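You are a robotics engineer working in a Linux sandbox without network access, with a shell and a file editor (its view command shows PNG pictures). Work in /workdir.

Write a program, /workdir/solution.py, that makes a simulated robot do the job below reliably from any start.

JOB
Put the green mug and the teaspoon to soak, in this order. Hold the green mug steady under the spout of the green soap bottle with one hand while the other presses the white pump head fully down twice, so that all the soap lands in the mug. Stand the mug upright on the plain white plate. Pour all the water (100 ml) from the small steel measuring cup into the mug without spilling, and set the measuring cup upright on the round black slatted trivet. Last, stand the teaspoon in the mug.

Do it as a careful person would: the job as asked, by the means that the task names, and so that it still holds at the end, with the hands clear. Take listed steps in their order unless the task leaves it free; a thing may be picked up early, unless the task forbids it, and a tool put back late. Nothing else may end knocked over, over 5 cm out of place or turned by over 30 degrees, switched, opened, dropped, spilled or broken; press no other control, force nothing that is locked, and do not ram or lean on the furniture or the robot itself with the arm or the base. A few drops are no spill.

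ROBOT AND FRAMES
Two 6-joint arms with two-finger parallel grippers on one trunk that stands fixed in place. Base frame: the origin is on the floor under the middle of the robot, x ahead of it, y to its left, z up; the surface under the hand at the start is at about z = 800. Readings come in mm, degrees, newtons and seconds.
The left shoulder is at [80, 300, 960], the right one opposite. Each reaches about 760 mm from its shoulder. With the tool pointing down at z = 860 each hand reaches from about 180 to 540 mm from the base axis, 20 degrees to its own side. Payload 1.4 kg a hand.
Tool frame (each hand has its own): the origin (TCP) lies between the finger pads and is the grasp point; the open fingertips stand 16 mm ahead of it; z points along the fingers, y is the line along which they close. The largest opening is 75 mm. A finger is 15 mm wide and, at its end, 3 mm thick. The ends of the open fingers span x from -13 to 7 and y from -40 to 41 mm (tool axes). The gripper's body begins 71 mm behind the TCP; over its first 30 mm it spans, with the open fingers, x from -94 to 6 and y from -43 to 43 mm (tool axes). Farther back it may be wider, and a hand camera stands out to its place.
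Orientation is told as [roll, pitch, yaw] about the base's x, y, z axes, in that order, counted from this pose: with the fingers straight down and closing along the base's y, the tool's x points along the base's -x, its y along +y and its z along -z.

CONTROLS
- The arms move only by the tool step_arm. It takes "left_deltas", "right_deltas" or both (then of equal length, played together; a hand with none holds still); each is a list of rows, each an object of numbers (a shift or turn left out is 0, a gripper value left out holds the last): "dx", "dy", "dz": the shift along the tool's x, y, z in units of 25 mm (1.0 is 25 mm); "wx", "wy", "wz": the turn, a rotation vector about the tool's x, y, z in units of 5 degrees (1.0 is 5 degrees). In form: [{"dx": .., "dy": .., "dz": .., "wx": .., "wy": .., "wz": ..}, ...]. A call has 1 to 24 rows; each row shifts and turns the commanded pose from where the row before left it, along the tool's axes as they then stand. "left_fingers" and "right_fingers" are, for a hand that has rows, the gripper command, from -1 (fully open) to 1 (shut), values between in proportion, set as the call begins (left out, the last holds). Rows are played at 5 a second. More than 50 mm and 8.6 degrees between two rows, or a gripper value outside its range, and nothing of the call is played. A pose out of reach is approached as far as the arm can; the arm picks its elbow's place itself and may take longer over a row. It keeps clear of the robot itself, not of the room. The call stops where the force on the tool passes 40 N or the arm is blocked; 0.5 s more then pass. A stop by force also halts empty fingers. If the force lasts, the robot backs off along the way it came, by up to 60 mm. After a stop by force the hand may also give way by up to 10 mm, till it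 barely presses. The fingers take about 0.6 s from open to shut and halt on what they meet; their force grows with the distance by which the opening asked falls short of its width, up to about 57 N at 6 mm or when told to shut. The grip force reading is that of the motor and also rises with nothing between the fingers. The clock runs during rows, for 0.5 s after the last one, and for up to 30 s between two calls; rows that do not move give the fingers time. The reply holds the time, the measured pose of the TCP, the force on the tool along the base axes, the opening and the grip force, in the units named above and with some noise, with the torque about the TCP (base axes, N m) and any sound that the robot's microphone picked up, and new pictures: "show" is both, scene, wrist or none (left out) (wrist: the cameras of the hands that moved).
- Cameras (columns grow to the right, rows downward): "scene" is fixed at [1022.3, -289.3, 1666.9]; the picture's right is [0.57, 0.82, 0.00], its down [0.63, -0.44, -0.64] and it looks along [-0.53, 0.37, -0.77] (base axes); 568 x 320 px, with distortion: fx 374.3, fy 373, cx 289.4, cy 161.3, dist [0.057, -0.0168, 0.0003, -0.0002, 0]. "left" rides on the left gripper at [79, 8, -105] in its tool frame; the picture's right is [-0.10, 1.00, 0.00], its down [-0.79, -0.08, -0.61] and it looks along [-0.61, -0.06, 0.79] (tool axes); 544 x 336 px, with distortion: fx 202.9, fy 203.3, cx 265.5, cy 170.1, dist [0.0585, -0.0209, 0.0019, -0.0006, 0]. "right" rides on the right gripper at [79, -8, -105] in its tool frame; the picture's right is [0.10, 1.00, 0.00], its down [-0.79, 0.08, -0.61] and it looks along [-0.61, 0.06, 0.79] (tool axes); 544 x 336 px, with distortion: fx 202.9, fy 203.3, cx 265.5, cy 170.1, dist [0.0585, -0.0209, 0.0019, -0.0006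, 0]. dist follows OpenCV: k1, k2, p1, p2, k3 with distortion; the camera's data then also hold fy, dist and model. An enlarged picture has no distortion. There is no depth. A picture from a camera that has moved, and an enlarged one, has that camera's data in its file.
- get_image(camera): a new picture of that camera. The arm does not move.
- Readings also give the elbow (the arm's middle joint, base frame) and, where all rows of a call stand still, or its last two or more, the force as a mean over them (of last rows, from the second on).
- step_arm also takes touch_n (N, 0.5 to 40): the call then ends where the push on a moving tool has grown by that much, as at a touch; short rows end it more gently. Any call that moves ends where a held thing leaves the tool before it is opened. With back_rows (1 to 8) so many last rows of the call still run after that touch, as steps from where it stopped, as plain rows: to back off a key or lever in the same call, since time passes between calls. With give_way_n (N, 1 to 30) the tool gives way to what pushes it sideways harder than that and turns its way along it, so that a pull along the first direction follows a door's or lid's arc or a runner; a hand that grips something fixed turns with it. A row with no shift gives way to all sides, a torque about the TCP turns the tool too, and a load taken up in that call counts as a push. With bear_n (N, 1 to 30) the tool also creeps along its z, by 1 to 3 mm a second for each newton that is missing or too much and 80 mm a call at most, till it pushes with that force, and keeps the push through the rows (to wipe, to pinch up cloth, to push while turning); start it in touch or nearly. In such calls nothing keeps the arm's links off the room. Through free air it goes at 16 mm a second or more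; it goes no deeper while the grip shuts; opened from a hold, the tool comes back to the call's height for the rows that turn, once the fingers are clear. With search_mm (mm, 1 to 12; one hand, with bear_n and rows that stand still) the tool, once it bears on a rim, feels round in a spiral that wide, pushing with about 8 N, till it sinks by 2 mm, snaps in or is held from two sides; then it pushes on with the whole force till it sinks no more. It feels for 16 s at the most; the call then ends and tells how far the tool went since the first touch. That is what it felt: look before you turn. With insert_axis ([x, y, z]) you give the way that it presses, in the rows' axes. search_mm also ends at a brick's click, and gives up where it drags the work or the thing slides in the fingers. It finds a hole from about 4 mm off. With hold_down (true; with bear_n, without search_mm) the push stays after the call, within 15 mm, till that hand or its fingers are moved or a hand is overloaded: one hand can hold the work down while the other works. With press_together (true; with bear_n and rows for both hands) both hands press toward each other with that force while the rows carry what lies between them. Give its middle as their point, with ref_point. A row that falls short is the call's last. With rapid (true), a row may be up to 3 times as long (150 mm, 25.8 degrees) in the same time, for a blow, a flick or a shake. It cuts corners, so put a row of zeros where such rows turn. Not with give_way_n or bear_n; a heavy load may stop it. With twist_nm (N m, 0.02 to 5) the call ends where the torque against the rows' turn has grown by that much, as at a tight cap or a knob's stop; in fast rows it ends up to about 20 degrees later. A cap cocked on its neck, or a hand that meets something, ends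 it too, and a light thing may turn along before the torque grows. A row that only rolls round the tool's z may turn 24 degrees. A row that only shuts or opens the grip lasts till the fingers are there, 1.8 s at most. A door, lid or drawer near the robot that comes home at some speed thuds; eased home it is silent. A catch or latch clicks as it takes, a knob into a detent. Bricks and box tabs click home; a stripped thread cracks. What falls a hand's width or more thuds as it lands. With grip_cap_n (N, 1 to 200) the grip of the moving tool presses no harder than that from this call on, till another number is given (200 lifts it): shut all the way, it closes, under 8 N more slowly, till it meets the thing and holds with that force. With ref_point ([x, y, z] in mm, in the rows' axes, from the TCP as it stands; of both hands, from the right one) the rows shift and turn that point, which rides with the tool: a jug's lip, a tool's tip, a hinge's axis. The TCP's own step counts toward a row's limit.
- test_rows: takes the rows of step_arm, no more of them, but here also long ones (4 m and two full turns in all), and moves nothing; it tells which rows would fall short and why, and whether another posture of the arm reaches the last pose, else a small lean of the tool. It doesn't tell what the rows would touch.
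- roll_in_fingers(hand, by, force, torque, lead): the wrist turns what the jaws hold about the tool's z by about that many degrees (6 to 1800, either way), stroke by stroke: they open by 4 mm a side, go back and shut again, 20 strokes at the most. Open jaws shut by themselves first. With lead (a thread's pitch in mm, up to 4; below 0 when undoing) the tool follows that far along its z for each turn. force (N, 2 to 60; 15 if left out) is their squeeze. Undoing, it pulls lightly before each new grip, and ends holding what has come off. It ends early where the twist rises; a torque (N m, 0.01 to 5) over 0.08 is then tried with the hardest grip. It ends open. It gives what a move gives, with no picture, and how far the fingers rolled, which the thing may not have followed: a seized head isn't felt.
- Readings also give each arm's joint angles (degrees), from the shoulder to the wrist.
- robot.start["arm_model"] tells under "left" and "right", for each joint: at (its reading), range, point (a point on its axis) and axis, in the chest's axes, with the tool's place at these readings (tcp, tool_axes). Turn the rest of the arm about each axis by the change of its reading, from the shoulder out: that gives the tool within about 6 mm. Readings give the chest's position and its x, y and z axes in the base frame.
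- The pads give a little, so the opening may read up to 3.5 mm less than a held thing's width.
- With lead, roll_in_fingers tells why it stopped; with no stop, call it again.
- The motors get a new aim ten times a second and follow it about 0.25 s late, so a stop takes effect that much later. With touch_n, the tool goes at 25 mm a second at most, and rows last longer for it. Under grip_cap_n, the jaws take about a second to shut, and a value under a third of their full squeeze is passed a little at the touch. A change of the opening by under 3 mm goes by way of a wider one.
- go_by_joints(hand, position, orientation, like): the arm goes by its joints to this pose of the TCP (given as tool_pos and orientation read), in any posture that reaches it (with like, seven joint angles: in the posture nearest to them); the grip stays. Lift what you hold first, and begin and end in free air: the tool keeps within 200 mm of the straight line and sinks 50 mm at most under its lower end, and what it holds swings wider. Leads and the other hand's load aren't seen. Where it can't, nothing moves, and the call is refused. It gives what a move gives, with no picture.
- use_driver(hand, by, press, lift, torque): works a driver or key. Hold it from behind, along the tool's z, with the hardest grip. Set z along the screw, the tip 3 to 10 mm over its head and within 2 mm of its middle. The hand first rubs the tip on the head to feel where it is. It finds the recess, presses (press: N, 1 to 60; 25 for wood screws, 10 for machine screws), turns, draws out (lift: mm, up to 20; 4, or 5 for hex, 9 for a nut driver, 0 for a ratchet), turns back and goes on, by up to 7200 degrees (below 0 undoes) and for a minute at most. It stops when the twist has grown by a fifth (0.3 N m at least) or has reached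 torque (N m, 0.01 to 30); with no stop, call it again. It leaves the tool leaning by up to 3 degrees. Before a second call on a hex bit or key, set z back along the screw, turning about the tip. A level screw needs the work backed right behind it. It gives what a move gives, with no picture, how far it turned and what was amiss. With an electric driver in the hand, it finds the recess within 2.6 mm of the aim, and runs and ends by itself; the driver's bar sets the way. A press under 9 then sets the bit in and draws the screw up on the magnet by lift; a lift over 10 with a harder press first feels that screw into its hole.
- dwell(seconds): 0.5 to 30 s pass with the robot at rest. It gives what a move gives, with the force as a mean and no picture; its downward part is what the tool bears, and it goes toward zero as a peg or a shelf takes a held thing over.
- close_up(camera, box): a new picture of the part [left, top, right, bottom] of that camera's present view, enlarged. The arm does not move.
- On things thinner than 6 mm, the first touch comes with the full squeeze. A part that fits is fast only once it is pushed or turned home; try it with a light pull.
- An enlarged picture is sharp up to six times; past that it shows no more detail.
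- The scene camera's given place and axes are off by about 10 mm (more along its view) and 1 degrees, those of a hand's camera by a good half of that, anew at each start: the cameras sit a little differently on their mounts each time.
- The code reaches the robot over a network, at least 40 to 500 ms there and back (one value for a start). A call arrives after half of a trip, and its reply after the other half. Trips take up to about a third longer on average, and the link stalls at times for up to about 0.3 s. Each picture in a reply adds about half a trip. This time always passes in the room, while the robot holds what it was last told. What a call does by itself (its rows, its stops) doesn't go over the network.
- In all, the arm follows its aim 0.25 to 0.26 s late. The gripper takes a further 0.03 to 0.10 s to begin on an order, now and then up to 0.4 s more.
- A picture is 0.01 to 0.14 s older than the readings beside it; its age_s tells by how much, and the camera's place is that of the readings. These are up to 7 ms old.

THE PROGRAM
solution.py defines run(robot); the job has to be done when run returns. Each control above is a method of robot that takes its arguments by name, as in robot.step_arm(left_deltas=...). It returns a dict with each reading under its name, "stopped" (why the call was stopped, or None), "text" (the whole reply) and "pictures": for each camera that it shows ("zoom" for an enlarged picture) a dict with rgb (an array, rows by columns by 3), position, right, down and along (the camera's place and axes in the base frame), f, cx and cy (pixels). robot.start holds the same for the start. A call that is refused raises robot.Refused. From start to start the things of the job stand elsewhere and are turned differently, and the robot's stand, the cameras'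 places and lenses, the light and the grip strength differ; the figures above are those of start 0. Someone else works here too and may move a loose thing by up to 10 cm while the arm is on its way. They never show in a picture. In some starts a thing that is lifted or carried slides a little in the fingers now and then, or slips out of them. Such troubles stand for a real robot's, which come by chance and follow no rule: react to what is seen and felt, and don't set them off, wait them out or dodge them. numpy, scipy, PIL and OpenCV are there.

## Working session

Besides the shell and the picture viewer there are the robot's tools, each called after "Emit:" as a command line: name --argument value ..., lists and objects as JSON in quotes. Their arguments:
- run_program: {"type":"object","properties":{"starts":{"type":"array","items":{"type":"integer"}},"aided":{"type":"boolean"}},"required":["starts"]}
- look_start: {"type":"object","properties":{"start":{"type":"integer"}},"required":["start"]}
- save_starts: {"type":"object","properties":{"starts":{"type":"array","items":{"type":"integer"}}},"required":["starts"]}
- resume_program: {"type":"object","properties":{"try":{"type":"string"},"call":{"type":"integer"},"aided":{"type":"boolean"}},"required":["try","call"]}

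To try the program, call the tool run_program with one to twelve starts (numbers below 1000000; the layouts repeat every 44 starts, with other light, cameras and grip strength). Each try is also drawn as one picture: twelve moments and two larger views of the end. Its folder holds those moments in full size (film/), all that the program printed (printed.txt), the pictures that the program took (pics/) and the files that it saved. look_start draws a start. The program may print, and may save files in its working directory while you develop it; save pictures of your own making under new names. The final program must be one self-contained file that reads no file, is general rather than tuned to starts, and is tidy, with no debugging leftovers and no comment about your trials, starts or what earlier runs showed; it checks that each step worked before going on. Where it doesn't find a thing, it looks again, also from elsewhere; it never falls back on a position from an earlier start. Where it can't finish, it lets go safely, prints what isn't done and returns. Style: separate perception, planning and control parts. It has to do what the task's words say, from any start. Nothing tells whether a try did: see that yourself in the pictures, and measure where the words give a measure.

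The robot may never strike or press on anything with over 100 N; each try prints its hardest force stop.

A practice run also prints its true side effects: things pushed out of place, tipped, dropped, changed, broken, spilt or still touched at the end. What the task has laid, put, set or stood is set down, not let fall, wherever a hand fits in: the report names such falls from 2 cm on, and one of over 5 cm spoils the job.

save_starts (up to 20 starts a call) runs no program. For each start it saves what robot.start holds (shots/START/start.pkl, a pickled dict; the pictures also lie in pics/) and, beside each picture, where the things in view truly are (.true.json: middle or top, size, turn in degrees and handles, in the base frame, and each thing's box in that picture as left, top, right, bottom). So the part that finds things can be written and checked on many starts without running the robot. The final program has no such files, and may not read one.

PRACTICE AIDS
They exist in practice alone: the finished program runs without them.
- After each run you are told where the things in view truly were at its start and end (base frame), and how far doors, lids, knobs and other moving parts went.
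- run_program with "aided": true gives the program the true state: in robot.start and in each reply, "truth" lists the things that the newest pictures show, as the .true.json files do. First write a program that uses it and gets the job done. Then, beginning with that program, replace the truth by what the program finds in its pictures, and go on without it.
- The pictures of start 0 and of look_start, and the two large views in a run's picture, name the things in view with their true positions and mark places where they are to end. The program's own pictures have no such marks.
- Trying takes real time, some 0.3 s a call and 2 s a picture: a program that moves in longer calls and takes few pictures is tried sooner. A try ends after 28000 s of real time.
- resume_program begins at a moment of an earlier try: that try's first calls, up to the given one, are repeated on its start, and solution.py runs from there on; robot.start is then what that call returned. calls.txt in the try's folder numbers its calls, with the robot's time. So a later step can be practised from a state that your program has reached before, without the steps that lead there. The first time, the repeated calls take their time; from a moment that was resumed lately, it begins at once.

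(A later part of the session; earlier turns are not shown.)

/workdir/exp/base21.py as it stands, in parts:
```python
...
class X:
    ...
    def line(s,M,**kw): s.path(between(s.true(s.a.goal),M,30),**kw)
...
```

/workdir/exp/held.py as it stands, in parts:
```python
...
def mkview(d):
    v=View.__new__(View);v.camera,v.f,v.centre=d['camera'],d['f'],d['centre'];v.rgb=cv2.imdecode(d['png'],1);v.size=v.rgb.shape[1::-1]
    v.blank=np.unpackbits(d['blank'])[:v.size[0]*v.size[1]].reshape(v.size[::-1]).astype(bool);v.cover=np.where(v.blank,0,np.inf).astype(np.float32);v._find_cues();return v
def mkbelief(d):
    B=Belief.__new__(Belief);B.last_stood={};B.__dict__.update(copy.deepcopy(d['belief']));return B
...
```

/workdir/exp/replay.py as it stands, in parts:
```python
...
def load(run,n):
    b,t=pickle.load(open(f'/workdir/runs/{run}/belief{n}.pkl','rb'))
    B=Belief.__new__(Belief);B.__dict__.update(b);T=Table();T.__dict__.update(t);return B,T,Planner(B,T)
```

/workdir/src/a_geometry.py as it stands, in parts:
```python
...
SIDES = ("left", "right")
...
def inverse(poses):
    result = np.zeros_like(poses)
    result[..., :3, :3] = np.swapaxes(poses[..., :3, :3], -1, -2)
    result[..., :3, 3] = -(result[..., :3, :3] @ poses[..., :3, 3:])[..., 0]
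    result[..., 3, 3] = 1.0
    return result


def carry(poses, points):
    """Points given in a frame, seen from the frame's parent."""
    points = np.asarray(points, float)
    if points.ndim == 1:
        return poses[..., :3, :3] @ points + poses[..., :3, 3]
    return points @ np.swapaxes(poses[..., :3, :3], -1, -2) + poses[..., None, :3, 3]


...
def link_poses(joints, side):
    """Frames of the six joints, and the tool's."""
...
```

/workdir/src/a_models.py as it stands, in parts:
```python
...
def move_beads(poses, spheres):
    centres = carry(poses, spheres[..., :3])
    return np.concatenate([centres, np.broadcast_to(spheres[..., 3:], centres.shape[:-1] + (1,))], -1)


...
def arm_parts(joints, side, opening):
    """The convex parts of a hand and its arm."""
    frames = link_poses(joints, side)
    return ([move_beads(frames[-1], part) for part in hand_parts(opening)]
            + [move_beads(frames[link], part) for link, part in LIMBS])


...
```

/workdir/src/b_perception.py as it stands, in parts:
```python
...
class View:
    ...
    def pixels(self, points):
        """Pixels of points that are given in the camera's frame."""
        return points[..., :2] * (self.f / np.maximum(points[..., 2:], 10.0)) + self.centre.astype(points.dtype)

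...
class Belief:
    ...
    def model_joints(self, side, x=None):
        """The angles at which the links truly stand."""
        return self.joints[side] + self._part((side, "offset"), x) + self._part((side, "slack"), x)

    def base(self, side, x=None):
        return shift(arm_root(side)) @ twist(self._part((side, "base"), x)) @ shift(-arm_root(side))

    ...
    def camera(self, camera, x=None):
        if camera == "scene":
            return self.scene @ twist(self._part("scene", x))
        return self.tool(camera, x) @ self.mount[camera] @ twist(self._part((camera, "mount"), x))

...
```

```bash
cd /workdir && sed -n 1,300p src/e_job.py
```

```text
from d_control import *  # dev-only

# ======================================================================================
# THE JOB
# ======================================================================================

NEEDED = ("bottle", "trivet", "mug", "plate", "cup", "spoon")
EMPTY_WEIGHT, WATER_WEIGHT = {"mug": 3.15, "cup": 0.8, "spoon": 0.2}, 1.0
SETTLING = {"mug": (2.5, 2.5, 1.5, 0.5, 0.5, 3.0), "cup": (2.5, 2.5, 1.5, 0.5, 0.5, 3.0), "spoon": (5.0, 9.0, 0.3, 0.5, 0.5, 7.0)}
CENTRE_OF_MASS = {"mug": (4.0, 0.0, 45.0), "cup": (12.0, 0.0, 25.0), "spoon": (30.0, 0.0, 8.0)}


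class Scout:
    """Moves the hands' cameras about to find the things and to keep track of them."""

    def __init__(self, robot, arms):
        self.robot, self.belief = robot, Belief(robot.start)
        self.sight = Sight(robot, self.belief)
        self.planner = Planner(self.belief, self.sight.table)
        self.mover = Mover(arms, self.planner)
        self.sure, self.last_place = set(), {}
        self.first_views = [View(side, [robot.start["pictures"][side]]) for side in SIDES]
        for view in self.first_views:
            self.sight.see_fingers(view)

    def leave_start(self):
        """Get both hands clear of the tall things that may stand right beside them."""
        for view in [self.sight.overview()] + self.first_views:
            self.sight.track_all(view)
            self.sight.find_missing(view, ("bottle", "mug", "roll", "trivet"))
        for side in SIDES:
            self.mover.arms[side].fingers(NARROW)
            self.mover.rise(side, CLEAR_HEIGHT)
        self.mover.floor = TABLE_Z + 235.0
        for side in SIDES:
            self.mover.park(side)

    def observe(self, view, names=Sight.ORDER, steady=()):
        """Take in a view. What a hand's camera has seen is sure; what is gone from its place is not."""
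        verdicts = self.sight.track_all(view, names, steady)
        for name, verdict in verdicts.items():
            if verdict is False or name in self.sight.turn_votes:
                self.sure.discard(name)
            elif verdict and view.camera != "scene":
                self.sure.add(name)
        return verdicts

    def survey(self):
        """Find the things and map the table, from the scene camera and from above with each hand."""
        sight, mover = self.sight, self.mover
        overview = sight.overview()
        sight.find_missing(overview, Sight.ORDER[:-1])
        sight.map_table(overview)
        sight.find_missing(overview, ("spoon",))
        mover.floor = TABLE_Z + 235.0
        for side in SIDES:
            for joints in SURVEY[side]:
                if mover.go(side, joints):
                    view = sight.hand_view(side)
                    self.observe(view)
                    sight.find_missing(view, NEEDED + ("roll",))
            mover.park(side)
        mover.floor = TABLE_Z
        for name in NEEDED:
            with suppress(GiveUp):
                self.locate(name)
        self.map_table()

    def map_table(self):
        """Map the table anew, with the empty hands out of the way."""
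        for side in SIDES:
            self.mover.park(side)
        overview = self.sight.overview()
        self.observe(overview)
        self.sight.map_table(overview)

    def look_at(self, point, earlier):
        """A view of a point from a free hand, from a new direction if possible."""
        options = [(cost, side, joints) for side in SIDES if self.mover.held(side) is None
                   for cost, joints in viewpoints(self.planner.space(side, other_arm=False), self.belief, point, earlier)]
        for _, side, joints in sorted(options, key=lambda option: option[0]):
            if self.mover.held(other_side(side)) is None:
                self.mover.park(other_side(side))
            if self.mover.go(side, joints):
                earlier.append(self.belief.camera(side)[:3, 3])
                return self.sight.hand_view(side)
        return None

    def places_to_search(self, name):
        spots = self.sight.table.spots()
        guess = self.last_place.get(name, np.array([520.0, 0.0, TABLE_Z]))
        return [np.r_[spots[i], TABLE_Z] for i in peaks(spots, -length(spots - guess[:2]), 170.0, 8)]

    def lose(self, name, decoy=False):
        """Forget where a thing was; with decoy, something else was taken for it."""
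        self.last_place[name] = self.belief.pose(name)[:3, 3]
        if decoy:
            self.sight.decoys[name].append(self.last_place[name])
        self.belief.forget(name)
        self.sight.turn_votes.pop(name, None)
        self.sure.discard(name)

    def locate(self, name):
        """Make sure of where a thing stands and how it is turned, looking from elsewhere if need be."""
        belief, earlier, searched, doubts = self.belief, [], 0, 0
        for _ in range(24):
            if name in self.sure or name in belief.holder:
                return
            if searched == 8:
                self.sight.decoys[name].clear()
            if name not in belief.anchor and searched % 4 == 0:
                for side in SIDES:
                    if self.mover.held(side) is None:
                        self.mover.park(side)
                self.sight.find_missing(self.sight.overview(), (name,))
            if name in belief.anchor:
                point = belief.pose(name)[:3, 3]
            else:
                places = self.places_to_search(name)
                point, searched = places[searched % len(places)], searched + 1
            view = self.look_at(point, earlier)
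            if view is not None:
                self.sight.find_missing(view, (name,))
                verdict = self.observe(view).get(name, True)
                doubts = 0 if verdict else doubts + 1
                if verdict is False or doubts > 2:
                    self.lose(name, decoy=True)
                    doubts = 0
        raise GiveUp(f"the {name} was not found")

    def spoon_stands(self):
        """Look for the spoon in the mug, from afar and then from near by."""
        mouth, earlier = carry(self.belief.pose("mug"), MUG_HEIGHT * UP), []
        for attempt in range(3):
            view = self.look_at(mouth, earlier) if attempt else self.sight.scene_view(mouth, 130.0)
            if view is not None and self.observe(view).get("mug") and self.sight.spoon_stands(view):
                return True
        return False

    def check(self, side, names):
        """Look at things with a hand's camera and with the scene camera; complain if one is not where it was.

        Returns for each whether it was seen: None if neither camera can tell, False if the hand's camera denies it.
        """
        belief = self.belief
        before = {name: belief.pose(name) for name in names if name not in belief.holder}
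        near = self.observe(self.sight.hand_view(side))
        middle = np.mean([belief.pose(name)[:3, 3] for name in names], 0) + 40.0 * UP
        afar = self.observe(self.sight.scene_view(middle, 170.0), steady=[name for name in near if near[name] and name not in belief.holder])
        for name, pose in before.items():
            if not near[name] and (afar[name] is False or near[name] is False and not afar[name]):
                self.lose(name)
                raise Trouble(f"the {name} is gone from its place")
            change = untwist(inverse(pose) @ belief.pose(name))
            if length(change[:2]) > 15.0 or name in self.sight.turn_votes or abs(change[5]) > 12.0 and len(MARKS[name][1]):
                self.sure.discard(name)
                raise Trouble(f"the {name} has been moved")
        return {name: afar[name] if near[name] is None else near[name] for name in names}


@dataclass
class Step:
    """One step of the job: what it is, the thing in hand, what else it needs, its station and its action."""
    text: str
    thing: str
    needs: str
    station: callable
    action: callable


class Job:
    PATIENCE = 8

    def __init__(self, scout):
        self.scout, self.belief, self.sight = scout, scout.belief, scout.sight
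        self.planner, self.mover, self.arms = scout.planner, scout.mover, scout.mover.arms
        self.side, self.grasp, self.taken_at, self.finished, self.doubts = None, None, None, [], []
        self.strokes, self.weight = 0, dict(EMPTY_WEIGHT, cup=EMPTY_WEIGHT["cup"] + WATER_WEIGHT)
        self.steps = [
            Step("soap in the mug", "mug", "bottle", lambda: SoapStation(self.planner), self.pump_soap),
            Step("mug on the plate", "mug", "plate", lambda: seat_station(self.belief, "mug", "plate"), self.set_down),
            Step("water in the mug", "cup", "mug", lambda: PourStation(self.belief), self.pour),
            Step("measuring cup on the trivet", "cup", "trivet", lambda: seat_station(self.belief, "cup", "trivet"), self.set_down),
            Step("teaspoon in the mug", "spoon", "mug", lambda: spoon_station(self.belief), self.stand_spoon),
        ]

    # ---- The order of things ----

    def run(self):
        troubles = 0
        while self.steps:
            try:
                if troubles:
                    self.recover()
                self.do_step()
                self.review()
                troubles = 0
            except Trouble as trouble:
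                print(f"{self.steps[0].text}: {trouble}")
                self.planner.letdowns[self.side, self.grasp] += 0.5
                troubles += 1
                if troubles > self.PATIENCE:
                    raise GiveUp(str(trouble)) from trouble

    def do_step(self):
        """Do the next step, taking its thing up, or laying it down to take it in a better way, as needed."""
        step, name = self.steps[0], self.steps[0].thing
        ahead = [later for later in self.steps if later.thing == name]
        for side in SIDES:
            if self.mover.held(side) not in (None, name):
                self.put_away(side)
        for _ in range(8):
            for needed in [name] + [later.needs for later in ahead]:
                self.locate(needed)
            stations = [later.station() for later in ahead]
            if name not in self.belief.holder:
                self.take(name, stations)
                continue
            side = self.belief.holder[name]
            station, costs = self.planner.next_station(name, stations, side, self.present_grasp(name))
            way = self.bring(side, station, costs, (step.needs,) if station is stations[0] else ())
            if way is None:
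                self.put_away(side)
                self.planner.letdowns[side, self.grasp] += 3.0
                raise Trouble(f"the {name} cannot be brought to its place")
            if station is stations[0]:
                step.action(side, step.station, way)
                self.finished.append(self.steps.pop(0))
                return
            self.set_down(side, lambda: station, way)
        raise Trouble(f"no hold on the {name} serves")

    def locate(self, name):
        """Make sure of a thing. If it is not found, free the hands, which may hide it, and search again."""
        try:
            self.scout.locate(name)
        except GiveUp:
            if not self.belief.holder:
                raise
            self.put_away(self.side)
            self.sight.decoys[name].clear()
            self.scout.locate(name)

    def seated(self, name, support):
        offset = (self.belief.pose(name) - self.belief.pose(support))[:2, 3]
        return length(offset) < SOLIDS[support].drums[0][0] - 45.0

    def review(self):
        """Take a step up again if its thing no longer stands on its support."""
        if not self.steps:
            self.scout.observe(self.sight.overview())
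        for step in [step for step in self.finished if step.needs in PROFILES]:
            if {step.thing, step.needs} <= self.belief.anchor.keys() and not self.seated(step.thing, step.needs):
                self.finished.remove(step)
                self.steps.insert(0, step)
                raise Trouble(f"the {step.thing} has left the {step.needs}")

    def recover(self):
        """Find out what the hands still hold and get the empty ones clear."""
        for side, arm in self.arms.items():
            name = self.mover.held(side)
            if name is not None and not self.has_grip(side):
                self.scout.lose(name)
                arm.load = 0.0
                if self.weight[name] > EMPTY_WEIGHT[name]:
                    self.doubts.append(f"the {name} fell with the water in it, so some may have been spilt")
            if self.mover.held(side) is None:
                if arm.opening < NARROW - 2.0:
                    arm.fingers(NARROW)
                self.mover.rise(side, min(self.belief.tool(side)[2, 3] + HOVER, 1020.0))
        self.review()

    def wind_up(self):
        """Set down whatever is still held and clear the hands."""
        for side in SIDES:
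            name = self.mover.held(side)
            try:
                if name is not None and self.has_grip(side):
                    self.put_away(side)
                self.mover.park(side)
            except Trouble as trouble:
                print(f"clearing the {side} hand: {trouble}")

    # ---- Taking, bringing and setting down ----

    def hold(self, name):
        return inverse(self.belief.local(name))

    def present_grasp(self, name):
        return replace(self.grasp, hold=self.hold(name))

    def tool_for(self, station, pose):
        """The tool's pose that brings the held thing to a pose on its way at a station."""
        return pose @ station.holds(self.present_grasp(station.name))[0]

    def has_grip(self, side):
        return self.grasp.widths[0] <= self.arms[side].opening <= self.grasp.widths[1]

    def check_grip(self, side):
        if not self.has_grip(side):
```

```bash
cd /workdir && sed -n 301,569p src/e_job.py
```

```text
            raise Trouble(f"the {self.mover.held(side)} is no longer in the fingers")

    def reach_over(self, name, stations):
        """Bring an open hand over a thing. Returns the hand, the grasp and the tool's pose for it in the thing's frame."""
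        for side, grasp, tool in self.planner.picks(name, stations)[:8]:
            relative = inverse(self.belief.pose(name)) @ tool
            self.mover.park(other_side(side))
            if abs(self.arms[side].opening - grasp.opening) > 3.0:
                self.arms[side].fingers(grasp.opening)
            if self.mover.go_to(side, raised(tool, HOVER), lambda: self.scout.check(side, (name,))):
                return side, grasp, relative
        self.scout.sure.discard(name)
        self.scout.locate(name)
        self.scout.map_table()
        raise Trouble(f"no hand gets at the {name}")

    def take(self, name, stations):
        belief, mover = self.belief, self.mover
        side, self.grasp, relative = self.reach_over(name, stations)
        self.side, arm, lowest = side, self.arms[side], 9.0 if name == "spoon" else 0.0
        seen = self.scout.check(side, (name,))[name]
        if not seen:
            self.scout.lose(name, decoy=seen is False)
            raise Trouble(f"the {name} is not seen under the hand")
        for height in (HOVER - 8.0, lowest):
            mover.aim(side, raised(belief.pose(name) @ relative, height))
            self.scout.check(side, (name,))
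        mover.aim(side, raised(belief.pose(name) @ relative, lowest))
        if name == "spoon":
            arm.load_point = FINGERTIP
            mover.glide(side, belief.pose(name) @ relative, 0.2, load=-1.8)
        arm.fingers(0.0)
        if not self.has_grip(side):
            arm.fingers(self.grasp.opening)
            mover.glide(side, raised(mover.goal(side), HOVER), load=0.0)
            self.scout.sure.discard(name)
            raise Trouble(f"the fingers missed the {name}")
        off = untwist(inverse(relative) @ inverse(belief.pose(name)) @ belief.tool(side))
        hold = self.grasp.meant @ twist(off * [1, 0, 1, 0, 1, 0] * (name != "spoon"))
        belief.hold(name, side, inverse(hold), [3.0, 2.0, 3.0, 3.0, 3.0, 4.0])
        self.lift(side, name)

    def lift(self, side, name):
        mover, start, level = self.mover, self.mover.goal(side), self.belief.pose(name)[2, 3]
        self.taken_at = start
        if name != "spoon":
            self.arms[side].load_point = carry(self.belief.local(name), CENTRE_OF_MASS[name])
        mover.glide(side, raised(start, 4.0), 0.2, load=self.weight[name])
        mover.glide(side, raised(start, mover.headroom(side, start)), 0.3)
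        self.check_grip(side)
        if name == "spoon":
            views = [self.sight.hand_view(side), self.sight.scene_view(self.belief.pose(name)[:3, 3], 150.0)]
            self.sight.choose_hold(views, name, spoon_holds(self.grasp, self.arms[side].opening), [4.0, 1.5, 4.0, 6.0, 7.0, 6.0])
        self.scout.check(side, (name,))
        if name != "spoon" and self.present_grasp(name).has_slid():
            landing, resting = self.present_grasp(name).touchdown(SOLIDS[name].drums[0][0])
            self.release(side, stood_up(mover.goal(side) @ inverse(landing), level), landing, resting)
            raise Trouble(f"the {name} slid in the fingers")

    def bring(self, side, station, costs, watched=()):
        """Carry the held thing to the start of one of a station's ways, and tell which, if any."""
        self.mover.park(other_side(side))
        watch = (lambda: self.scout.check(side, watched)) if watched else None
        starts = self.mover.space(side).joints(self.tool_for(station, station.paths[:, 0]))
        costs = costs + np.nan_to_num(travel(starts, self.arms[side].goal)) / 2500.0
        for way in np.argsort(costs)[:6]:
            if np.isfinite(costs[way]) and self.mover.go(side, starts[way], watch):
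                self.check_grip(side)
                return way
        return None

    def confirm(self, side, station, way, names):
        """Look at the held thing, which is named first, and at others; make sure that the way still works."""
        self.scout.check(side, names)
        if not self.planner.works(station().only(way), side, self.present_grasp(names[0])):
            raise Trouble(f"the {names[0]} needs another way")

    def put_away(self, side):
        """Lay the held thing on a spare place, or else where it was taken, or else right under the hand."""
        name = self.mover.held(side)
        space = self.planner.space(side, other_arm=False)
        origin = Station(name, descents(self.taken_at[None] @ inverse(self.grasp.meant)), np.zeros(1))
        for place in (spare_station(space, name), origin):
            way = self.bring(side, place, place.rate(space, self.present_grasp(name)))
            if way is not None:
                return self.set_down(side, lambda: place, way)
        seat, (landing, resting) = origin.paths[0, -1], origin.holds(self.present_grasp(name))
        if length((self.mover.goal(side) - self.taken_at)[:3, 3]) > HOVER + 15.0:
            seat = stood_up(self.mover.goal(side) @ inverse(landing), TABLE_Z)
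            body = move_beads(seat, SOLIDS[name].filled())
            if space.gaps(body).min() < 3.0 or space.table.room(body).min() < 10.0:
                raise Trouble(f"there is no place for the {name}")
        self.release(side, seat, landing, resting)

    def set_down(self, side, station, way):
        mover, name, supports = self.mover, station().name, station().meets
        self.confirm(side, station, way, (name,) + supports)
        mover.aim(side, self.tool_for(station(), raised(station().paths[way, -1], 30.0)))
        self.scout.check(side, (name,) + supports)
        seat, (landing, resting) = station().paths[way, -1], station().holds(self.present_grasp(name))
        if name != "spoon":
            mover.aim(side, raised(seat, 8.0) @ landing, 0.3)
        self.release(side, seat, landing, resting)
        for support in supports:
            self.scout.locate(name)
            self.scout.locate(support)
            if not self.seated(name, support):
                raise Trouble(f"the {name} is not on the {support}")

    def release(self, side, seat, landing, resting):
        """Lower the held thing onto a seat close under it, let go and lift the hand."""
        belief, mover, name = self.belief, self.mover, self.mover.held(side)
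        if name == "spoon":
            mover.glide(side, raised(seat, 4.0) @ resting, 0.2)
        else:
            down = [between(mover.goal(side), seat @ landing, 4), between(seat @ landing, raised(seat, -3.0) @ resting, 4)]
            mover.sweep(side, np.concatenate(down), 0.1, load=-1.0)
        self.check_grip(side)
        righted, level = self.hold(name) @ inverse(resting), TABLE_Z if on_table(seat) else seat[2, 3]
        belief.define(name, lambda x: stood_up(belief.pose(name, x) @ righted, level), SETTLING[name])
        mover.glide(side, mover.goal(side), load=0.0)
        self.arms[side].fingers(self.grasp.opening)
        mover.glide(side, raised(mover.goal(side), HOVER + 3.0))
        self.scout.sure.discard(name)
        self.scout.observe(self.sight.hand_view(side))

    # ---- Soap ----

    def hold_under_nozzle(self, side, station, way):
        self.confirm(side, station, way, ("mug", "bottle"))
        self.mover.aim(side, soap_paths(self.belief)[0][way, -1] @ self.hold("mug"), 0.3)

    def pump_soap(self, side, station, way):
        presser = other_side(side)
        self.hold_under_nozzle(side, station, way)
        self.scout.check(side, ("mug", "bottle"))
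        presses = self.reach_pump(presser, station())
        press = next(presses)
        while self.strokes < 2:
            for height in (20.0, 9.0):
                self.scout.check(presser, ("mug", "bottle"))
                self.mover.aim(presser, raised(press_paths(self.belief)[0][press, 1], height), 0.3)
            self.catch_the_stream(side, station, way)
            path = press_paths(self.belief)[0][press]
            if self.arms[presser].can_stroke(self.mover.space(presser).joints(path[-1])):
                self.press_pump(presser, path)
            else:
                press = next(presses)
        self.sight.rest(3.0)
        self.mover.park(presser)
        before, under = soap_paths(self.belief)[0][way]
        self.mover.glide(side, before @ inverse(under) @ self.mover.goal(side), 0.3)

    def reach_pump(self, side, station):
        """Bring shut fingers over the pump head, in one way after another that leaves room for the other arm."""
        holder, presses = other_side(side), station.presses[side]
        beside = holder_beads(self.planner.space(holder), self.arms[holder].goal, self.present_grasp("mug"))
        costs = np.array([press.cost_beside(*beside) for press in presses])
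        self.arms[side].fingers(0.0, 20.0)
        for i in np.argsort(costs)[:min(np.isfinite(costs).sum(), 6)]:
            if self.mover.go_to(side, press_paths(self.belief)[0][presses[i].way, 0]):
                yield presses[i].way
        raise Trouble("the free hand does not get at the pump")

    def catch_the_stream(self, side, station, way):
        """Make sure that the nozzle is well inside the mouth of the mug."""
        for _ in range(3):
            self.scout.check(side, ("mug", "bottle"))
            self.check_grip(side)
            mouths = carry(np.array([self.belief.pose("mug"), soap_paths(self.belief)[0][way, -1]]), MUG_HEIGHT * UP)
            if length((mouths[0] - mouths[1]) * [1.0, 1.0, 0.5]) < 5.0:
                return
            self.hold_under_nozzle(side, station, way)
        raise Trouble("the mug does not stay under the nozzle")

    def on_pump(self, side, touch):
        """Whether the head bears the fingertips, whose command lies below it."""
        off = carry(self.belief.tool(side), FINGERTIP) - carry(touch, FINGERTIP)
        return abs(off[2]) < 10.0 and length(off[:2]) < 13.0

    def press_pump(self, side, path):
        arm, (above, touch, _) = self.arms[side], path
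        arm.load_point = FINGERTIP
        self.mover.glide(side, raised(touch, -1.0), 0.1)
        self.mover.glide(side, raised(touch, -2.0), 0.2, load=-17.0 / arm.softness())
        borne = self.on_pump(side, touch)
        if borne:
            self.strokes += 1
            arm.stroke(self.mover.space(side).joints(raised(self.belief.tool(side), -PUMP_STROKE)))
            if not self.on_pump(side, touch):
                self.doubts.append("the fingers left the pump head during a stroke, so it may not have gone fully down")
        self.mover.glide(side, touch, 0.3, load=0.0)
        self.mover.glide(side, above, 0.3)
        if not borne:
            raise Trouble("the fingers missed the pump head")

    # ---- Water ----

    def pour(self, side, station, way):
        belief, mover = self.belief, self.mover

        def tipping(first, last):
            return pouring(belief.pose("mug"), np.linspace(first, last, 20), *PourStation.WAYS[way]) @ self.hold("cup")

        self.confirm(side, station, way, ("cup", "mug"))
        mover.aim(side, raised(tipping(0.0, 0.0)[0], 8.0))
        self.scout.check(side, ("cup", "mug"))
        to_the_brim = tipping(0.0, 22.0)
        mover.sweep(side, to_the_brim)
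        self.arms[side].settle()
        self.scout.check(side, ("cup", "mug"))
        mover.aim(side, tipping(22.0, 22.0)[0])
        self.check_grip(side)
        over = tipping(22.0, PourStation.LAST_ANGLE)
        mover.sweep(side, over, 1.0, EMPTY_WEIGHT["cup"])
        self.sight.rest(2.0)
        self.scout.observe(self.sight.hand_view(side), ("cup",))
        emptied = lean_of(belief.pose("cup")) > 92.0
        self.sight.rest(2.0)
        if not mover.sweep_high(side, tipping(PourStation.LAST_ANGLE, 0.0), PourStation.LIFT, ("mug",)):
            mover.sweep(side, np.concatenate([to_the_brim, over])[::-1], 0.8)
        if not emptied:
            raise Trouble("the cup did not tip far enough")
        self.weight.update(cup=EMPTY_WEIGHT["cup"], mug=EMPTY_WEIGHT["mug"] + WATER_WEIGHT)

    # ---- Spoon ----

    def lower_spoon(self, side, station, way):
        self.confirm(side, station, way, ("spoon", "mug"))
        self.mover.aim(side, raised(station().paths[way, 0], -8.0) @ self.hold("spoon"))
        self.confirm(side, station, way, ("spoon", "mug"))
        above, mouth, inside = station().paths[way] @ self.hold("spoon")
        self.mover.aim(side, raised(above, -10.0))
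        self.mover.aim(side, mouth, 0.3)
        self.mover.glide(side, inside, 0.2)

    def stand_spoon(self, side, station, way):
        mover, above = self.mover, self.mover.goal(side)
        try:
            self.lower_spoon(side, station, way)
        except Trouble:
            if self.has_grip(side):
                mover.glide(side, above)
                raise
        self.arms[side].fingers(self.grasp.opening)
        self.scout.lose("spoon")
        mover.back_off(side)
        mover.park(side)
        if not self.scout.spoon_stands():
            raise Trouble("the spoon is not seen in the mug")


def run(robot):
    arms = {side: Arm(robot, side) for side in SIDES}
    scout = Scout(robot, arms)
    job = Job(scout)
    try:
        scout.leave_start()
        scout = Scout(robot, arms)
        scout.sight.rest(0.5)
        job = Job(scout)
        scout.survey()
        job.run()
    except (Trouble, GiveUp, robot.Refused) as reason:
        print(f"Giving up: {reason}")
    job.wind_up()
    print("Not done: " + ", ".join(step.text for step in job.steps) if job.steps else "All steps done.")
    for doubt in job.doubts:
        print(f"In doubt: {doubt}")
```

```bash
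cd /workdir && cat exp/armdraw.py && cat exp/devhooks.py | head -150 && ls runs | tail -30 && ls runs/053_start226 | head -20
```

```text
from held import *
import c_planning as cp
run,n=sys.argv[1],int(sys.argv[2])
d=pickle.load(open(f'/workdir/runs/{run}/track{n:03d}.pkl','rb'));B=mkbelief(d);v=mkview(d);eye=inverse(B.camera(d['camera']))
sc=float(sys.argv[3]) if len(sys.argv)>3 else 1.5
im=cv2.resize(v.rgb,None,fx=sc,fy=sc,interpolation=cv2.INTER_CUBIC)
im=np.uint8(255*(im/255.)**0.55)
for sd in SIDES:
    for part in arm_parts(B.model_joints(sd),sd,B.opening[sd]):
        p=move_beads(eye@B.base(sd),part)
        for c,r in zip(v.pixels(p[:,:3]),p[:,3]*v.f/p[:,2]): cv2.circle(im,tuple(np.int32(c*sc)),int(max(r*sc,1)),(255,0,0),1,cv2.LINE_AA)
cv2.imwrite('/workdir/view/a.png',im[...,::-1])
sd='right';print(B.joints[sd]);print(B.tool(sd))
if 'roll' in B.anchor:
  sp=cp.Space(B,Table(),sd,without=[k for k in B.anchor if k!='roll'],other_arm=False)
  for h in(0,-50,-80,-100):
    q=sp.joints(cp.raised(B.tool(sd),h)[None]);print(h,q,[int(sp.gaps(p).min()) for p in sp.arm(q,7)],link_poses(q,sd)[4][0,:3,3],link_poses(q,sd)[2][0,:3,3])
# ---- dev hooks (logging only) ----
import time as _time, traceback as _tb, os as _os, pickle as _pk
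np.set_printoptions(precision=1,suppress=True,linewidth=220)
_LOG=None;_BL=[];_HELD=set();_TR={};_N=[0];_CLK=[0.]
def _p(*a): print('%6.1f'%_CLK[0],*a,file=_LOG,flush=True)
_NAMES={'mug':'mug','cup':'measuring cup','spoon':'teaspoon','plate':'side plate','trivet':'trivet','bottle':'soap bottle'}
_CEN={'mug':(19,0,47.5),'cup':(43.5,0,26),'spoon':(47,0,7),'plate':(0,0,10),'trivet':(0,0,9),'bottle':(0,0,66)}
def _err(B,name):
    t=_TR.get(_NAMES.get(name))
    if t is None or name not in B.anchor: return ''
    P=B.pose(name);e=carry(P,_CEN[name])-t['centre']
    return 'err%s y%d tilt %d/%s'%(e.round().astype(int),wrap(yaw_of(P)+180*(name=='spoon')-t['yaw']) if name in('mug','cup','spoon') else 0,lean_of(P),t.get('tilt'))
class _Proxy:
    def __init__(s,r): s._r=r;s.start=r.start;s.Refused=r.Refused;s._note(r.start)
    def _note(s,r):
        if 'clock' in r: _CLK[0]=r['clock']
        for t in r.get('truth') or ():
            o=_TR.get(t['name']);_TR[t['name']]=t
            if o and _BL and _LOG and t['name'] not in('soap pump','spatula'):
                d=np.subtract(t['centre'],o['centre']);n={v:k for k,v in _NAMES.items()}.get(t['name'])
                if (length(d)>2.5 or abs(wrap(t.get('yaw',0)-o.get('yaw',0)))>3) and n not in _BL[0].holder and n not in _HELD: _p('MOVED',t['name'],d,wrap(t.get('yaw',0)-o.get('yaw',0)))
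            if _BL: _HELD.discard({v:k for k,v in _NAMES.items()}.get(t['name']))
        if _BL: _HELD.update(_BL[0].holder)
    def __getattr__(s,k):
        f=getattr(s._r,k)
        def g(**kw):
            r=f(**kw);s._note(r)
            if k=='step_arm':
                sd='left' if 'left_deltas' in kw else 'right'
                _p('      step',sd[0],len(kw[sd+'_deltas']),np.array(r[sd+'_tool_pos']),'w',r[sd+'_gripper_width'],'F',np.array(r[sd+'_contact_force']),r['stopped'] or '',*[l for l in r['text'].split('\n') if 'sound' in l.lower() or 'short' in l.lower() or 'heard' in l.lower()])
            if k=='test_rows' and 'short' in r['text']: _p('SHORT',r['text'][:200])
            return r
        return g
def _wrap(cls,name,after=None,before=None):
    f=getattr(cls,name)
    def g(self,*a,**k):
        if before: before(self,*a,**k)
        r=f(self,*a,**k)
        if after: after(self,r,*a,**k)
        return r
    setattr(cls,name,g)
def _draw(view,S):
    sc=1 if view.size[0]>700 else 1.5
    im=cv2.resize(view.rgb,None,fx=sc,fy=sc,interpolation=cv2.INTER_CUBIC);B=S.belief
    for name in B.anchor:
        eye=S._hide_others(view,name);o=Outline.of(name);px,nr,dp,fc=view.project(o,(eye@B.pose(name))[None])
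        seen=view.cover[view.cells(px[0])]>dp[0]
        for p,n,f,m,s,d in zip(px[0],nr[0],fc[0],o.marks,seen,dp[0]):
            if not f or d<20 or abs(p).max()>5000: continue
            p=(p+.5)*sc-.5;t=np.array([-n[1],n[0]])*1.5*sc
            if m[7]==0: cv2.line(im,tuple(np.int32((p-t)*16)),tuple(np.int32((p+t)*16)),(255,0,0) if s else (0,0,255),1,cv2.LINE_AA,4)
    _N[0]+=1;cv2.imwrite('v%03d.jpg'%_N[0],im[...,::-1],[cv2.IMWRITE_JPEG_QUALITY,88]);return _N[0]
_FITS={}
def _see_before(S,view,name,shifted=None,fits=None): S.last=None
def _see_after(S,r,view,name,shifted=None,fits=None):
    if shifted is None: _FITS.setdefault(name,[]).append('-' if S.last is None else '%s%.2f/%.1f/%d'%({True:'',False:'F',None:'?'}[r],S.last.fit,S.last.share,S.last.surprise))
_wrap(Sight,'see',_see_after,_see_before)
def _track_after(S,r,view,*a):
    _p('   view',_draw(view,S),view.camera,' '.join('%s:%s'%(k,','.join(v)) for k,v in _FITS.items() if set(v)!={'-'}),list(S.turn_votes) or '');_FITS.clear()
def _track_before(S,view,names=Sight.ORDER,steady=()):
    _pk.dump(dict(belief=S.belief.__dict__,table=None,camera=view.camera,png=cv2.imencode('.png',view.rgb)[1],f=view.f,centre=view.centre,blank=np.packbits(view.blank),names=names,steady=steady,votes=S.turn_votes,truth=_TR,n=_N[0]+1,t=_CLK[0]),open('track%03d.pkl'%(_N[0]+1),'wb'))
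_wrap(Sight,'track_all',_track_after,_track_before)
_wrap(Sight,'find',lambda S,r,view,name,*a:_p('   find',view.camera,name,r,'%.2f/%.1f'%(S.first.fit,S.first.share) if hasattr(S,'first') else '',_err(S.belief,name)))
_wrap(Sight,'choose_hold',lambda S,r,views,*a:_p('   hold',[_draw(v,S) for v in views],r,np.round(np.array(S.results)*100),_err(S.belief,'spoon')))
def _ss(S,r,view):
    _p('  spoon_stands',view.camera,r,'%.2f/%.1f'%(S.last.fit,S.last.share));_pk.dump((view.rgb,view.f,view.centre,inverse(S.belief.camera(view.camera))@S.belief.pose('mug')),open('stands%d.pkl'%_N[0],'wb'))
_wrap(Sight,'spoon_stands',_ss)
_wrap(Scout,'check',lambda s,r,side,names:_p('  check',side,r,*['| %s %s'%(n,_err(s.belief,n)) for n in names]))
def _surv(s,r):
    _BL[:]=[s.belief]
    for n in s.belief.anchor: _p('  have',n,s.belief.pose(n)[:2,3],'%d'%yaw_of(s.belief.pose(n)),n in s.sure,_err(s.belief,n))
    for sd in SIDES: _p('  cal',sd,s.belief._part((sd,'offset'),None),s.belief._part((sd,'base'),None)[:3])
    tb=s.sight.table;cv2.imwrite('table.png',np.uint8(np.dstack([tb.inside*120,np.minimum(tb._room*2,255),(tb._clutter==0)*255]))[::-1,::-1])
_wrap(Scout,'survey',_surv)
_wrap(Scout,'look_at',before=lambda s,p,e:_p('look_at',p))
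_wrap(Router,'route',lambda s,r,a,b:_p('    route',s.space.side,None if r is None else len(r),'m%d'%s.margin,'gaps',s.end_gaps,'to',b))
def _weight(s):
    u=s._sag(s.joints,1.0);return float(u@(s.joints-s.aim+s.lead)/(u@u))
Arm.weight=_weight
_wrap(Arm,'settle',lambda s,r,*a:_p('    settled',s.side,'miss %.1f W %.1f'%(s.miss(),s.weight())))
_wrap(Job,'reach_over',lambda s,r,name,st:_p('PICK',name,r[0],GRASPS[name].index(r[1]),s.planner.totals[:3],untwist(r[2]@inverse(r[1].meant))[3:]))
_wrap(Job,'bring',lambda s,r,side,st,c,*a:_p('BROUGHT',st.name,type(st).__name__,st.meets,r,'%.1f'%c[r or 0]))
_wrap(Job,'on_pump',lambda s,r,side,touch:_p('  on_pump',r,carry(s.belief.tool(side),FINGERTIP)-carry(touch,FINGERTIP),'tilt %d'%(180-lean_of(touch))))
def _rec(s):
    _p('RECOVER',_N[0]);_pk.dump((s.belief.__dict__,s.sight.table.__dict__),open('belief%d.pkl'%_N[0],'wb'))
_wrap(Job,'recover',before=_rec)
_oi=Trouble.__init__
def _ti(self,*a): _p('TROUBLE',*a);_oi(self,*a)
Trouble.__init__=_ti
_run=run
def run(robot):
    global _LOG
    cv2.setNumThreads(1);_LOG=open('log.txt','w');t0=_time.process_time()
    try: _run(_Proxy(robot))
    except Exception: _tb.print_exc(file=_LOG);print('CRASH',_tb.format_exc()[-400:])
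    _p('cpu',_time.process_time()-t0);_LOG.close()
050_start200
050_start203
050_start204
050_start211
051_start212
051_start213
051_start214
051_start215
051_start216
051_start217
051_start218
051_start219
051_start220
051_start221
051_start222
051_start223
052_start215
052_start221
053_start224
053_start225
053_start226
053_start227
053_start228
053_start229
053_start230
053_start231
053_start232
053_start233
053_start234
053_start235
calls.txt
film
film.png
log.txt
pics
printed.txt
solution.py
stands103.pkl
table.png
track001.pkl
track002.pkl
track003.pkl
track004.pkl
track005.pkl
track006.pkl
track007.pkl
track008.pkl
track009.pkl
track010.pkl
track011.pkl
```

```bash
cd /workdir/exp && export PYTHONPATH=../src:$PYTHONPATH && ls ../runs/053_start229/track*.pkl | wc -l && grep -E "view [0-9]+ scene" ../runs/053_start229/log.txt | cut -c1-60 | tail -40 | awk '{print $1,$3}' | tr '\n' ' '; python3 - <<'E'
from held import *
import glob
for run in ('053_start229','053_start226','053_start224'):
  for f in sorted(glob.glob(f'/workdir/runs/{run}/track*.pkl')):
    d=pickle.load(open(f,'rb'))
    if d['camera']=='scene' and d['f']>700 and d['f']<1000:
        im=cv2.imdecode(d['png'],1)
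        if im.shape[1]>1000: print(run,d['n'],im.shape,d['f'])
E
```

```text
90
96.2 11 115.3 13 120.2 15 124.8 17 129.9 19 141.6 21 147.8 23 155.8 25 160.7 27 174.7 29 182.6 31 187.6 33 205.4 35 215.8 37 223.2 39 260.9 41 266.5 43 271.1 45 297.1 48 302.1 50 306.4 52 311.1 54 322.3 56 332.1 58 339.1 60 343.6 62 351.2 64 386.3 67 392.0 69 402.0 71 431.8 74 436.7 76 446.0 78 450.8 80 466.8 84 482.6 86 490.7 88 498.6 90 528.3 91 528.3 92 053_start229 1 (796, 1405, 3) 951.0
053_start229 11 (796, 1405, 3) 951.0
053_start229 92 (796, 1405, 3) 951.0
053_start226 1 (795, 1403, 3) 875.0
053_start226 10 (795, 1403, 3) 875.0
053_start226 104 (795, 1403, 3) 875.0
053_start224 1 (795, 1403, 3) 832.5
053_start224 12 (795, 1403, 3) 832.5
053_start224 125 (795, 1403, 3) 832.5
```

View /workdir/runs/053_start229/film.png

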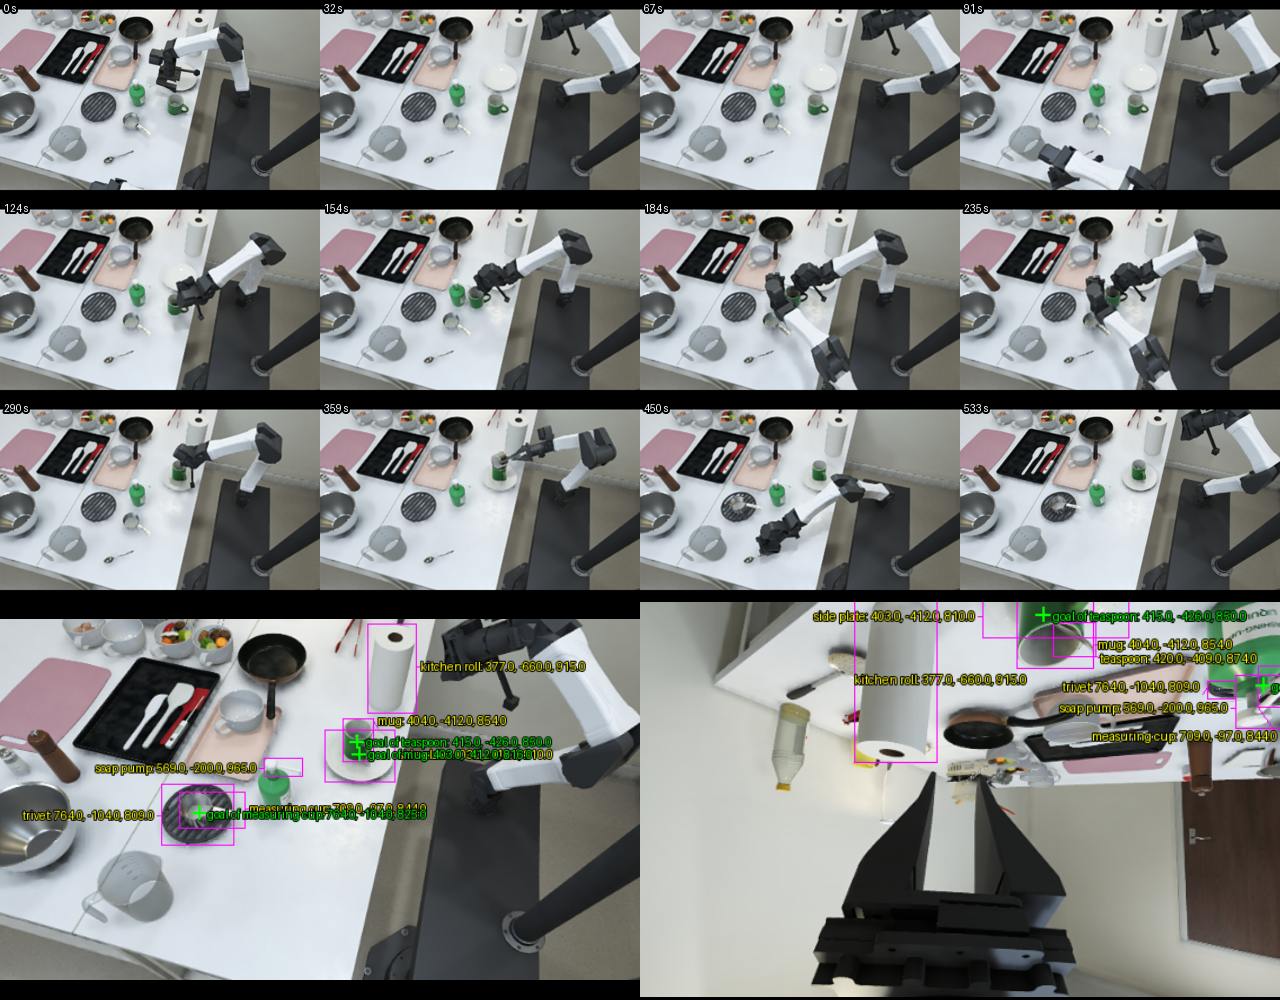

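```bash
cd /workdir/exp && export PYTHONPATH=../src:$PYTHONPATH && python3 armdraw.py 053_start229 92 2 >/dev/null; python3 -c "
import cv2
im=cv2.imread('/workdir/view/a.png');print(im.shape);cv2.imwrite('/workdir/view/a.png',im[:900,1800:])"
```

```text
(1592, 2810, 3)
```

View /workdir/view/a.png

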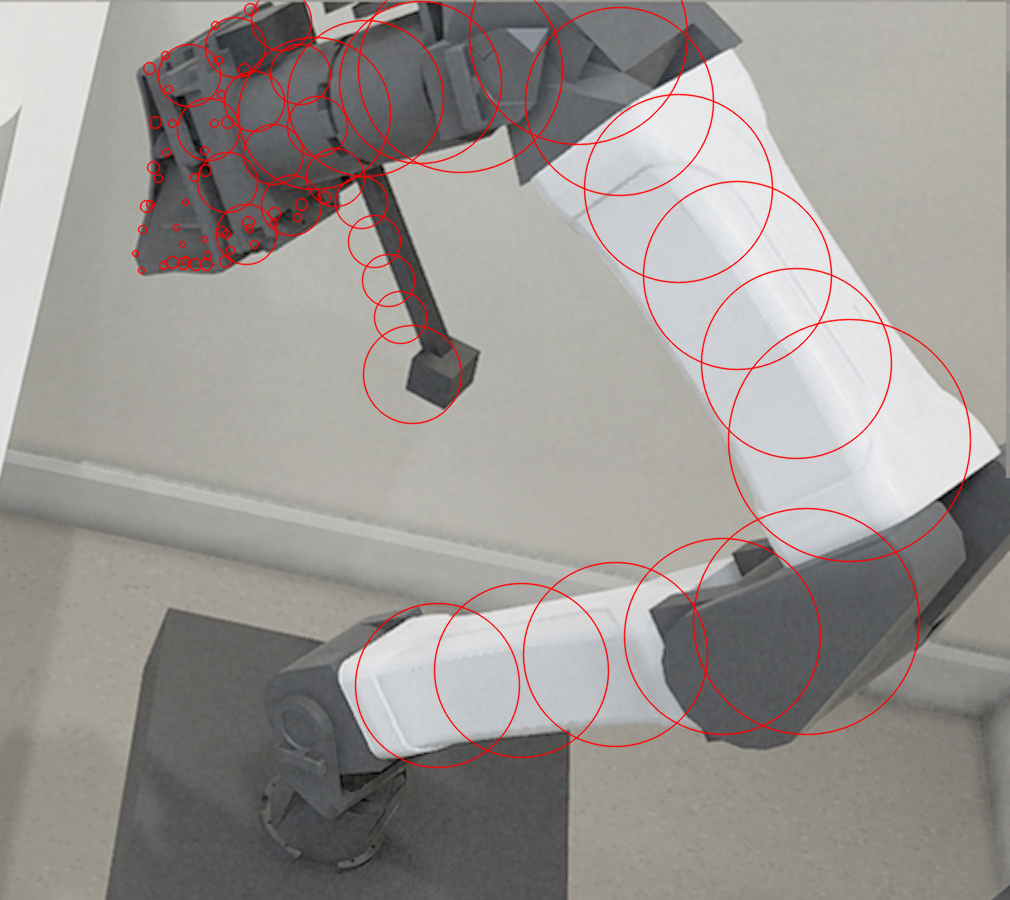

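```bash
cd /workdir/exp && export PYTHONPATH=../src:$PYTHONPATH && cat > wristfind.py <<'E'
from held import *
import glob
out=[]
for f in sorted(glob.glob('/workdir/runs/053_start*/track*.pkl')+glob.glob('/workdir/runs/05[02]_start*/track*.pkl')):
    d=pickle.load(open(f,'rb'))
    B=mkbelief(d);eye=inverse(B.camera(d['camera']))
    h,w=None,None
    for sd in SIDES:
        q=B.model_joints(sd)
        if abs(q[4])<35 or d['camera']==sd: continue
        L=link_poses(q,sd);p=carry(eye@B.base(sd),(L[3][:3,3]+L[4][:3,3])/2)
        if p[2]<100: continue
        px=p[:2]*d['f']/p[2]+d['centre']
        if h is None: h,w=cv2.imdecode(d['png'],1).shape[:2]
        m=min(px[0],w-px[0],px[1],h-px[1])*p[2]/d['f']
        if m>40:
            ax=(eye@L[3])[:3,0]@p/np.linalg.norm(p)
            out.append((f.split('/')[-2],d['n'],sd,int(q[4]),int(m),round(ax,2),d['camera'],px.round()))
for o in out[:60]: print(*o)
E
python3 wristfind.py
```

```text
050_start200 68 left -50 98 -0.34 scene [365. 119.]
050_start200 70 left -50 101 -0.34 scene [364. 123.]
050_start200 74 left -43 66 -0.57 scene [443.  92.]
050_start200 76 left -49 74 -0.33 scene [368.  95.]
050_start200 78 left -50 83 -0.32 scene [370. 106.]
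050_start200 80 left -50 120 -0.32 scene [363. 146.]
050_start200 82 left -50 113 -0.33 scene [364. 139.]
050_start200 129 left -39 50 -0.51 scene [430.  58.]
050_start200 131 left -37 46 -0.5 scene [429.  54.]
052_start221 18 right -44 66 -0.58 scene [426.  73.]
052_start221 20 right -44 60 -0.61 scene [424.  66.]
052_start221 44 right -54 57 -0.76 scene [404.  67.]
053_start226 100 left -54 87 -0.65 scene [389. 101.]
053_start226 102 left -54 90 -0.65 scene [389. 104.]
053_start229 15 right -56 68 -0.54 scene [420.  84.]
053_start229 17 right -56 73 -0.54 scene [420.  89.]
053_start229 19 right -56 100 -0.53 scene [414. 118.]
053_start229 21 right -56 99 -0.54 scene [419. 118.]
053_start229 41 right -45 91 -0.45 scene [373. 119.]
053_start229 43 right -54 77 -0.26 scene [374.  95.]
053_start229 45 right -54 87 -0.27 scene [371. 105.]
053_start229 48 right -46 45 -0.64 scene [442.  58.]
053_start229 50 right -45 111 -0.56 scene [429. 157.]
053_start229 52 right -45 113 -0.56 scene [429. 165.]
053_start229 54 right -45 111 -0.55 scene [430. 188.]
053_start229 56 right -44 114 -0.55 scene [429. 183.]
053_start229 58 right -49 56 -0.25 scene [329. 238.]
053_start229 60 right -49 115 -0.19 scene [324. 149.]
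053_start229 62 right -49 122 -0.18 scene [323. 155.]
053_start230 32 left -42 126 -0.45 right [423. 219.]
053_start230 34 left -42 124 -0.43 right [418. 222.]
053_start230 38 left -42 126 -0.43 right [418. 219.]
053_start230 40 left -42 124 -0.42 right [417. 222.]
053_start231 27 right 54 59 -0.16 left [ 66. 231.]
053_start231 29 right 54 63 -0.15 left [ 69. 243.]
053_start231 33 right 54 64 -0.14 left [ 70. 248.]
053_start231 35 right 54 66 -0.15 left [ 71. 239.]
053_start231 66 right 48 40 -0.69 scene [153.  47.]
053_start231 68 right 48 70 -0.67 scene [152.  78.]
053_start231 70 right 48 71 -0.68 scene [150.  80.]
053_start232 27 right 54 78 -0.27 left [ 83. 236.]
053_start232 28 right 54 42 -0.75 scene [105.  49.]
053_start232 29 right 54 80 -0.25 left [ 84. 243.]
053_start232 30 right 54 42 -0.75 scene [105.  49.]
053_start232 32 right 54 40 -0.75 scene [104.  47.]
053_start232 33 right 54 76 -0.25 left [ 82. 243.]
053_start232 34 right 54 42 -0.75 scene [106.  49.]
053_start232 35 right 54 81 -0.25 left [ 86. 241.]
053_start232 36 right 54 40 -0.75 scene [106.  46.]
053_start232 38 right 54 40 -0.75 scene [106.  46.]
053_start232 64 right 49 93 -0.09 scene [261. 117.]
053_start232 66 right 49 101 -0.1 scene [261. 125.]
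053_start232 68 right 49 131 -0.09 scene [261. 162.]
053_start232 70 right 50 128 -0.09 scene [262. 155.]
053_start234 26 right 56 97 -0.19 left [103. 236.]
053_start234 28 right 56 91 -0.19 left [102. 243.]
053_start234 32 right 56 89 -0.18 left [102. 244.]
053_start234 34 right 56 89 -0.18 left [105. 245.]
```

```bash
cd /workdir/exp && export PYTHONPATH=../src:$PYTHONPATH && cat > wristdraw.py <<'E'
from held import *
ims=[]
for a in sys.argv[1:]:
    run,n,sd=a.split(':');n=int(n)
    d=pickle.load(open(f'/workdir/runs/{run}/track{n:03d}.pkl','rb'));B=mkbelief(d);v=mkview(d);eye=inverse(B.camera(d['camera']))@B.base(sd)
    q=B.model_joints(sd);L=link_poses(q,sd)
    c=carry(eye,(L[3][:3,3]+L[4][:3,3])/2);half=150*v.f/c[2];px=v.pixels(c);sc=260/half
    im=cv2.warpAffine(v.rgb,np.array([[sc,0,260-sc*px[0]],[0,sc,260-sc*px[1]]]),(520,520),flags=cv2.INTER_CUBIC)
    im=np.uint8(255*(im/255.)**0.5)
    P=lambda p:tuple(np.int32((v.pixels(carry(eye,p))-px)*sc+260))
    for part in arm_parts(q,sd,B.opening[sd])[3:]:
        p=move_beads(eye,part)
        for c,r in zip(v.pixels(p[:,:3]),p[:,3]*v.f/p[:,2]): cv2.circle(im,tuple(np.int32((c-px)*sc+260)),int(max(r*sc,1)),(255,0,0),1,cv2.LINE_AA)
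    for k,col in((3,(0,255,0)),(4,(0,128,255))):
        cv2.circle(im,P(L[k][:3,3]),4,col,-1)
    cv2.line(im,P(carry(L[3],[0,-50,0])),P(carry(L[3],[0,50,0])),(0,255,0),1)
    cv2.line(im,P(carry(L[4],[-50,0,0])),P(carry(L[4],[50,0,0])),(0,128,255),1)
    cv2.putText(im,f'{a} {q[3]:.0f} {q[4]:.0f}',(4,14),0,0.5,(255,255,0),1)
    ims.append(im)
ims+=[0*im]*(-len(ims)%3)
cv2.imwrite('/workdir/view/a.png',np.vstack([np.hstack(ims[i:i+3]) for i in range(0,len(ims),3)])[...,::-1])
E
python3 wristdraw.py 053_start229:62:right 053_start232:68:right 050_start200:80:left 053_start229:56:right 053_start230:32:left 053_start234:26:right
```

```text
(no output)
```

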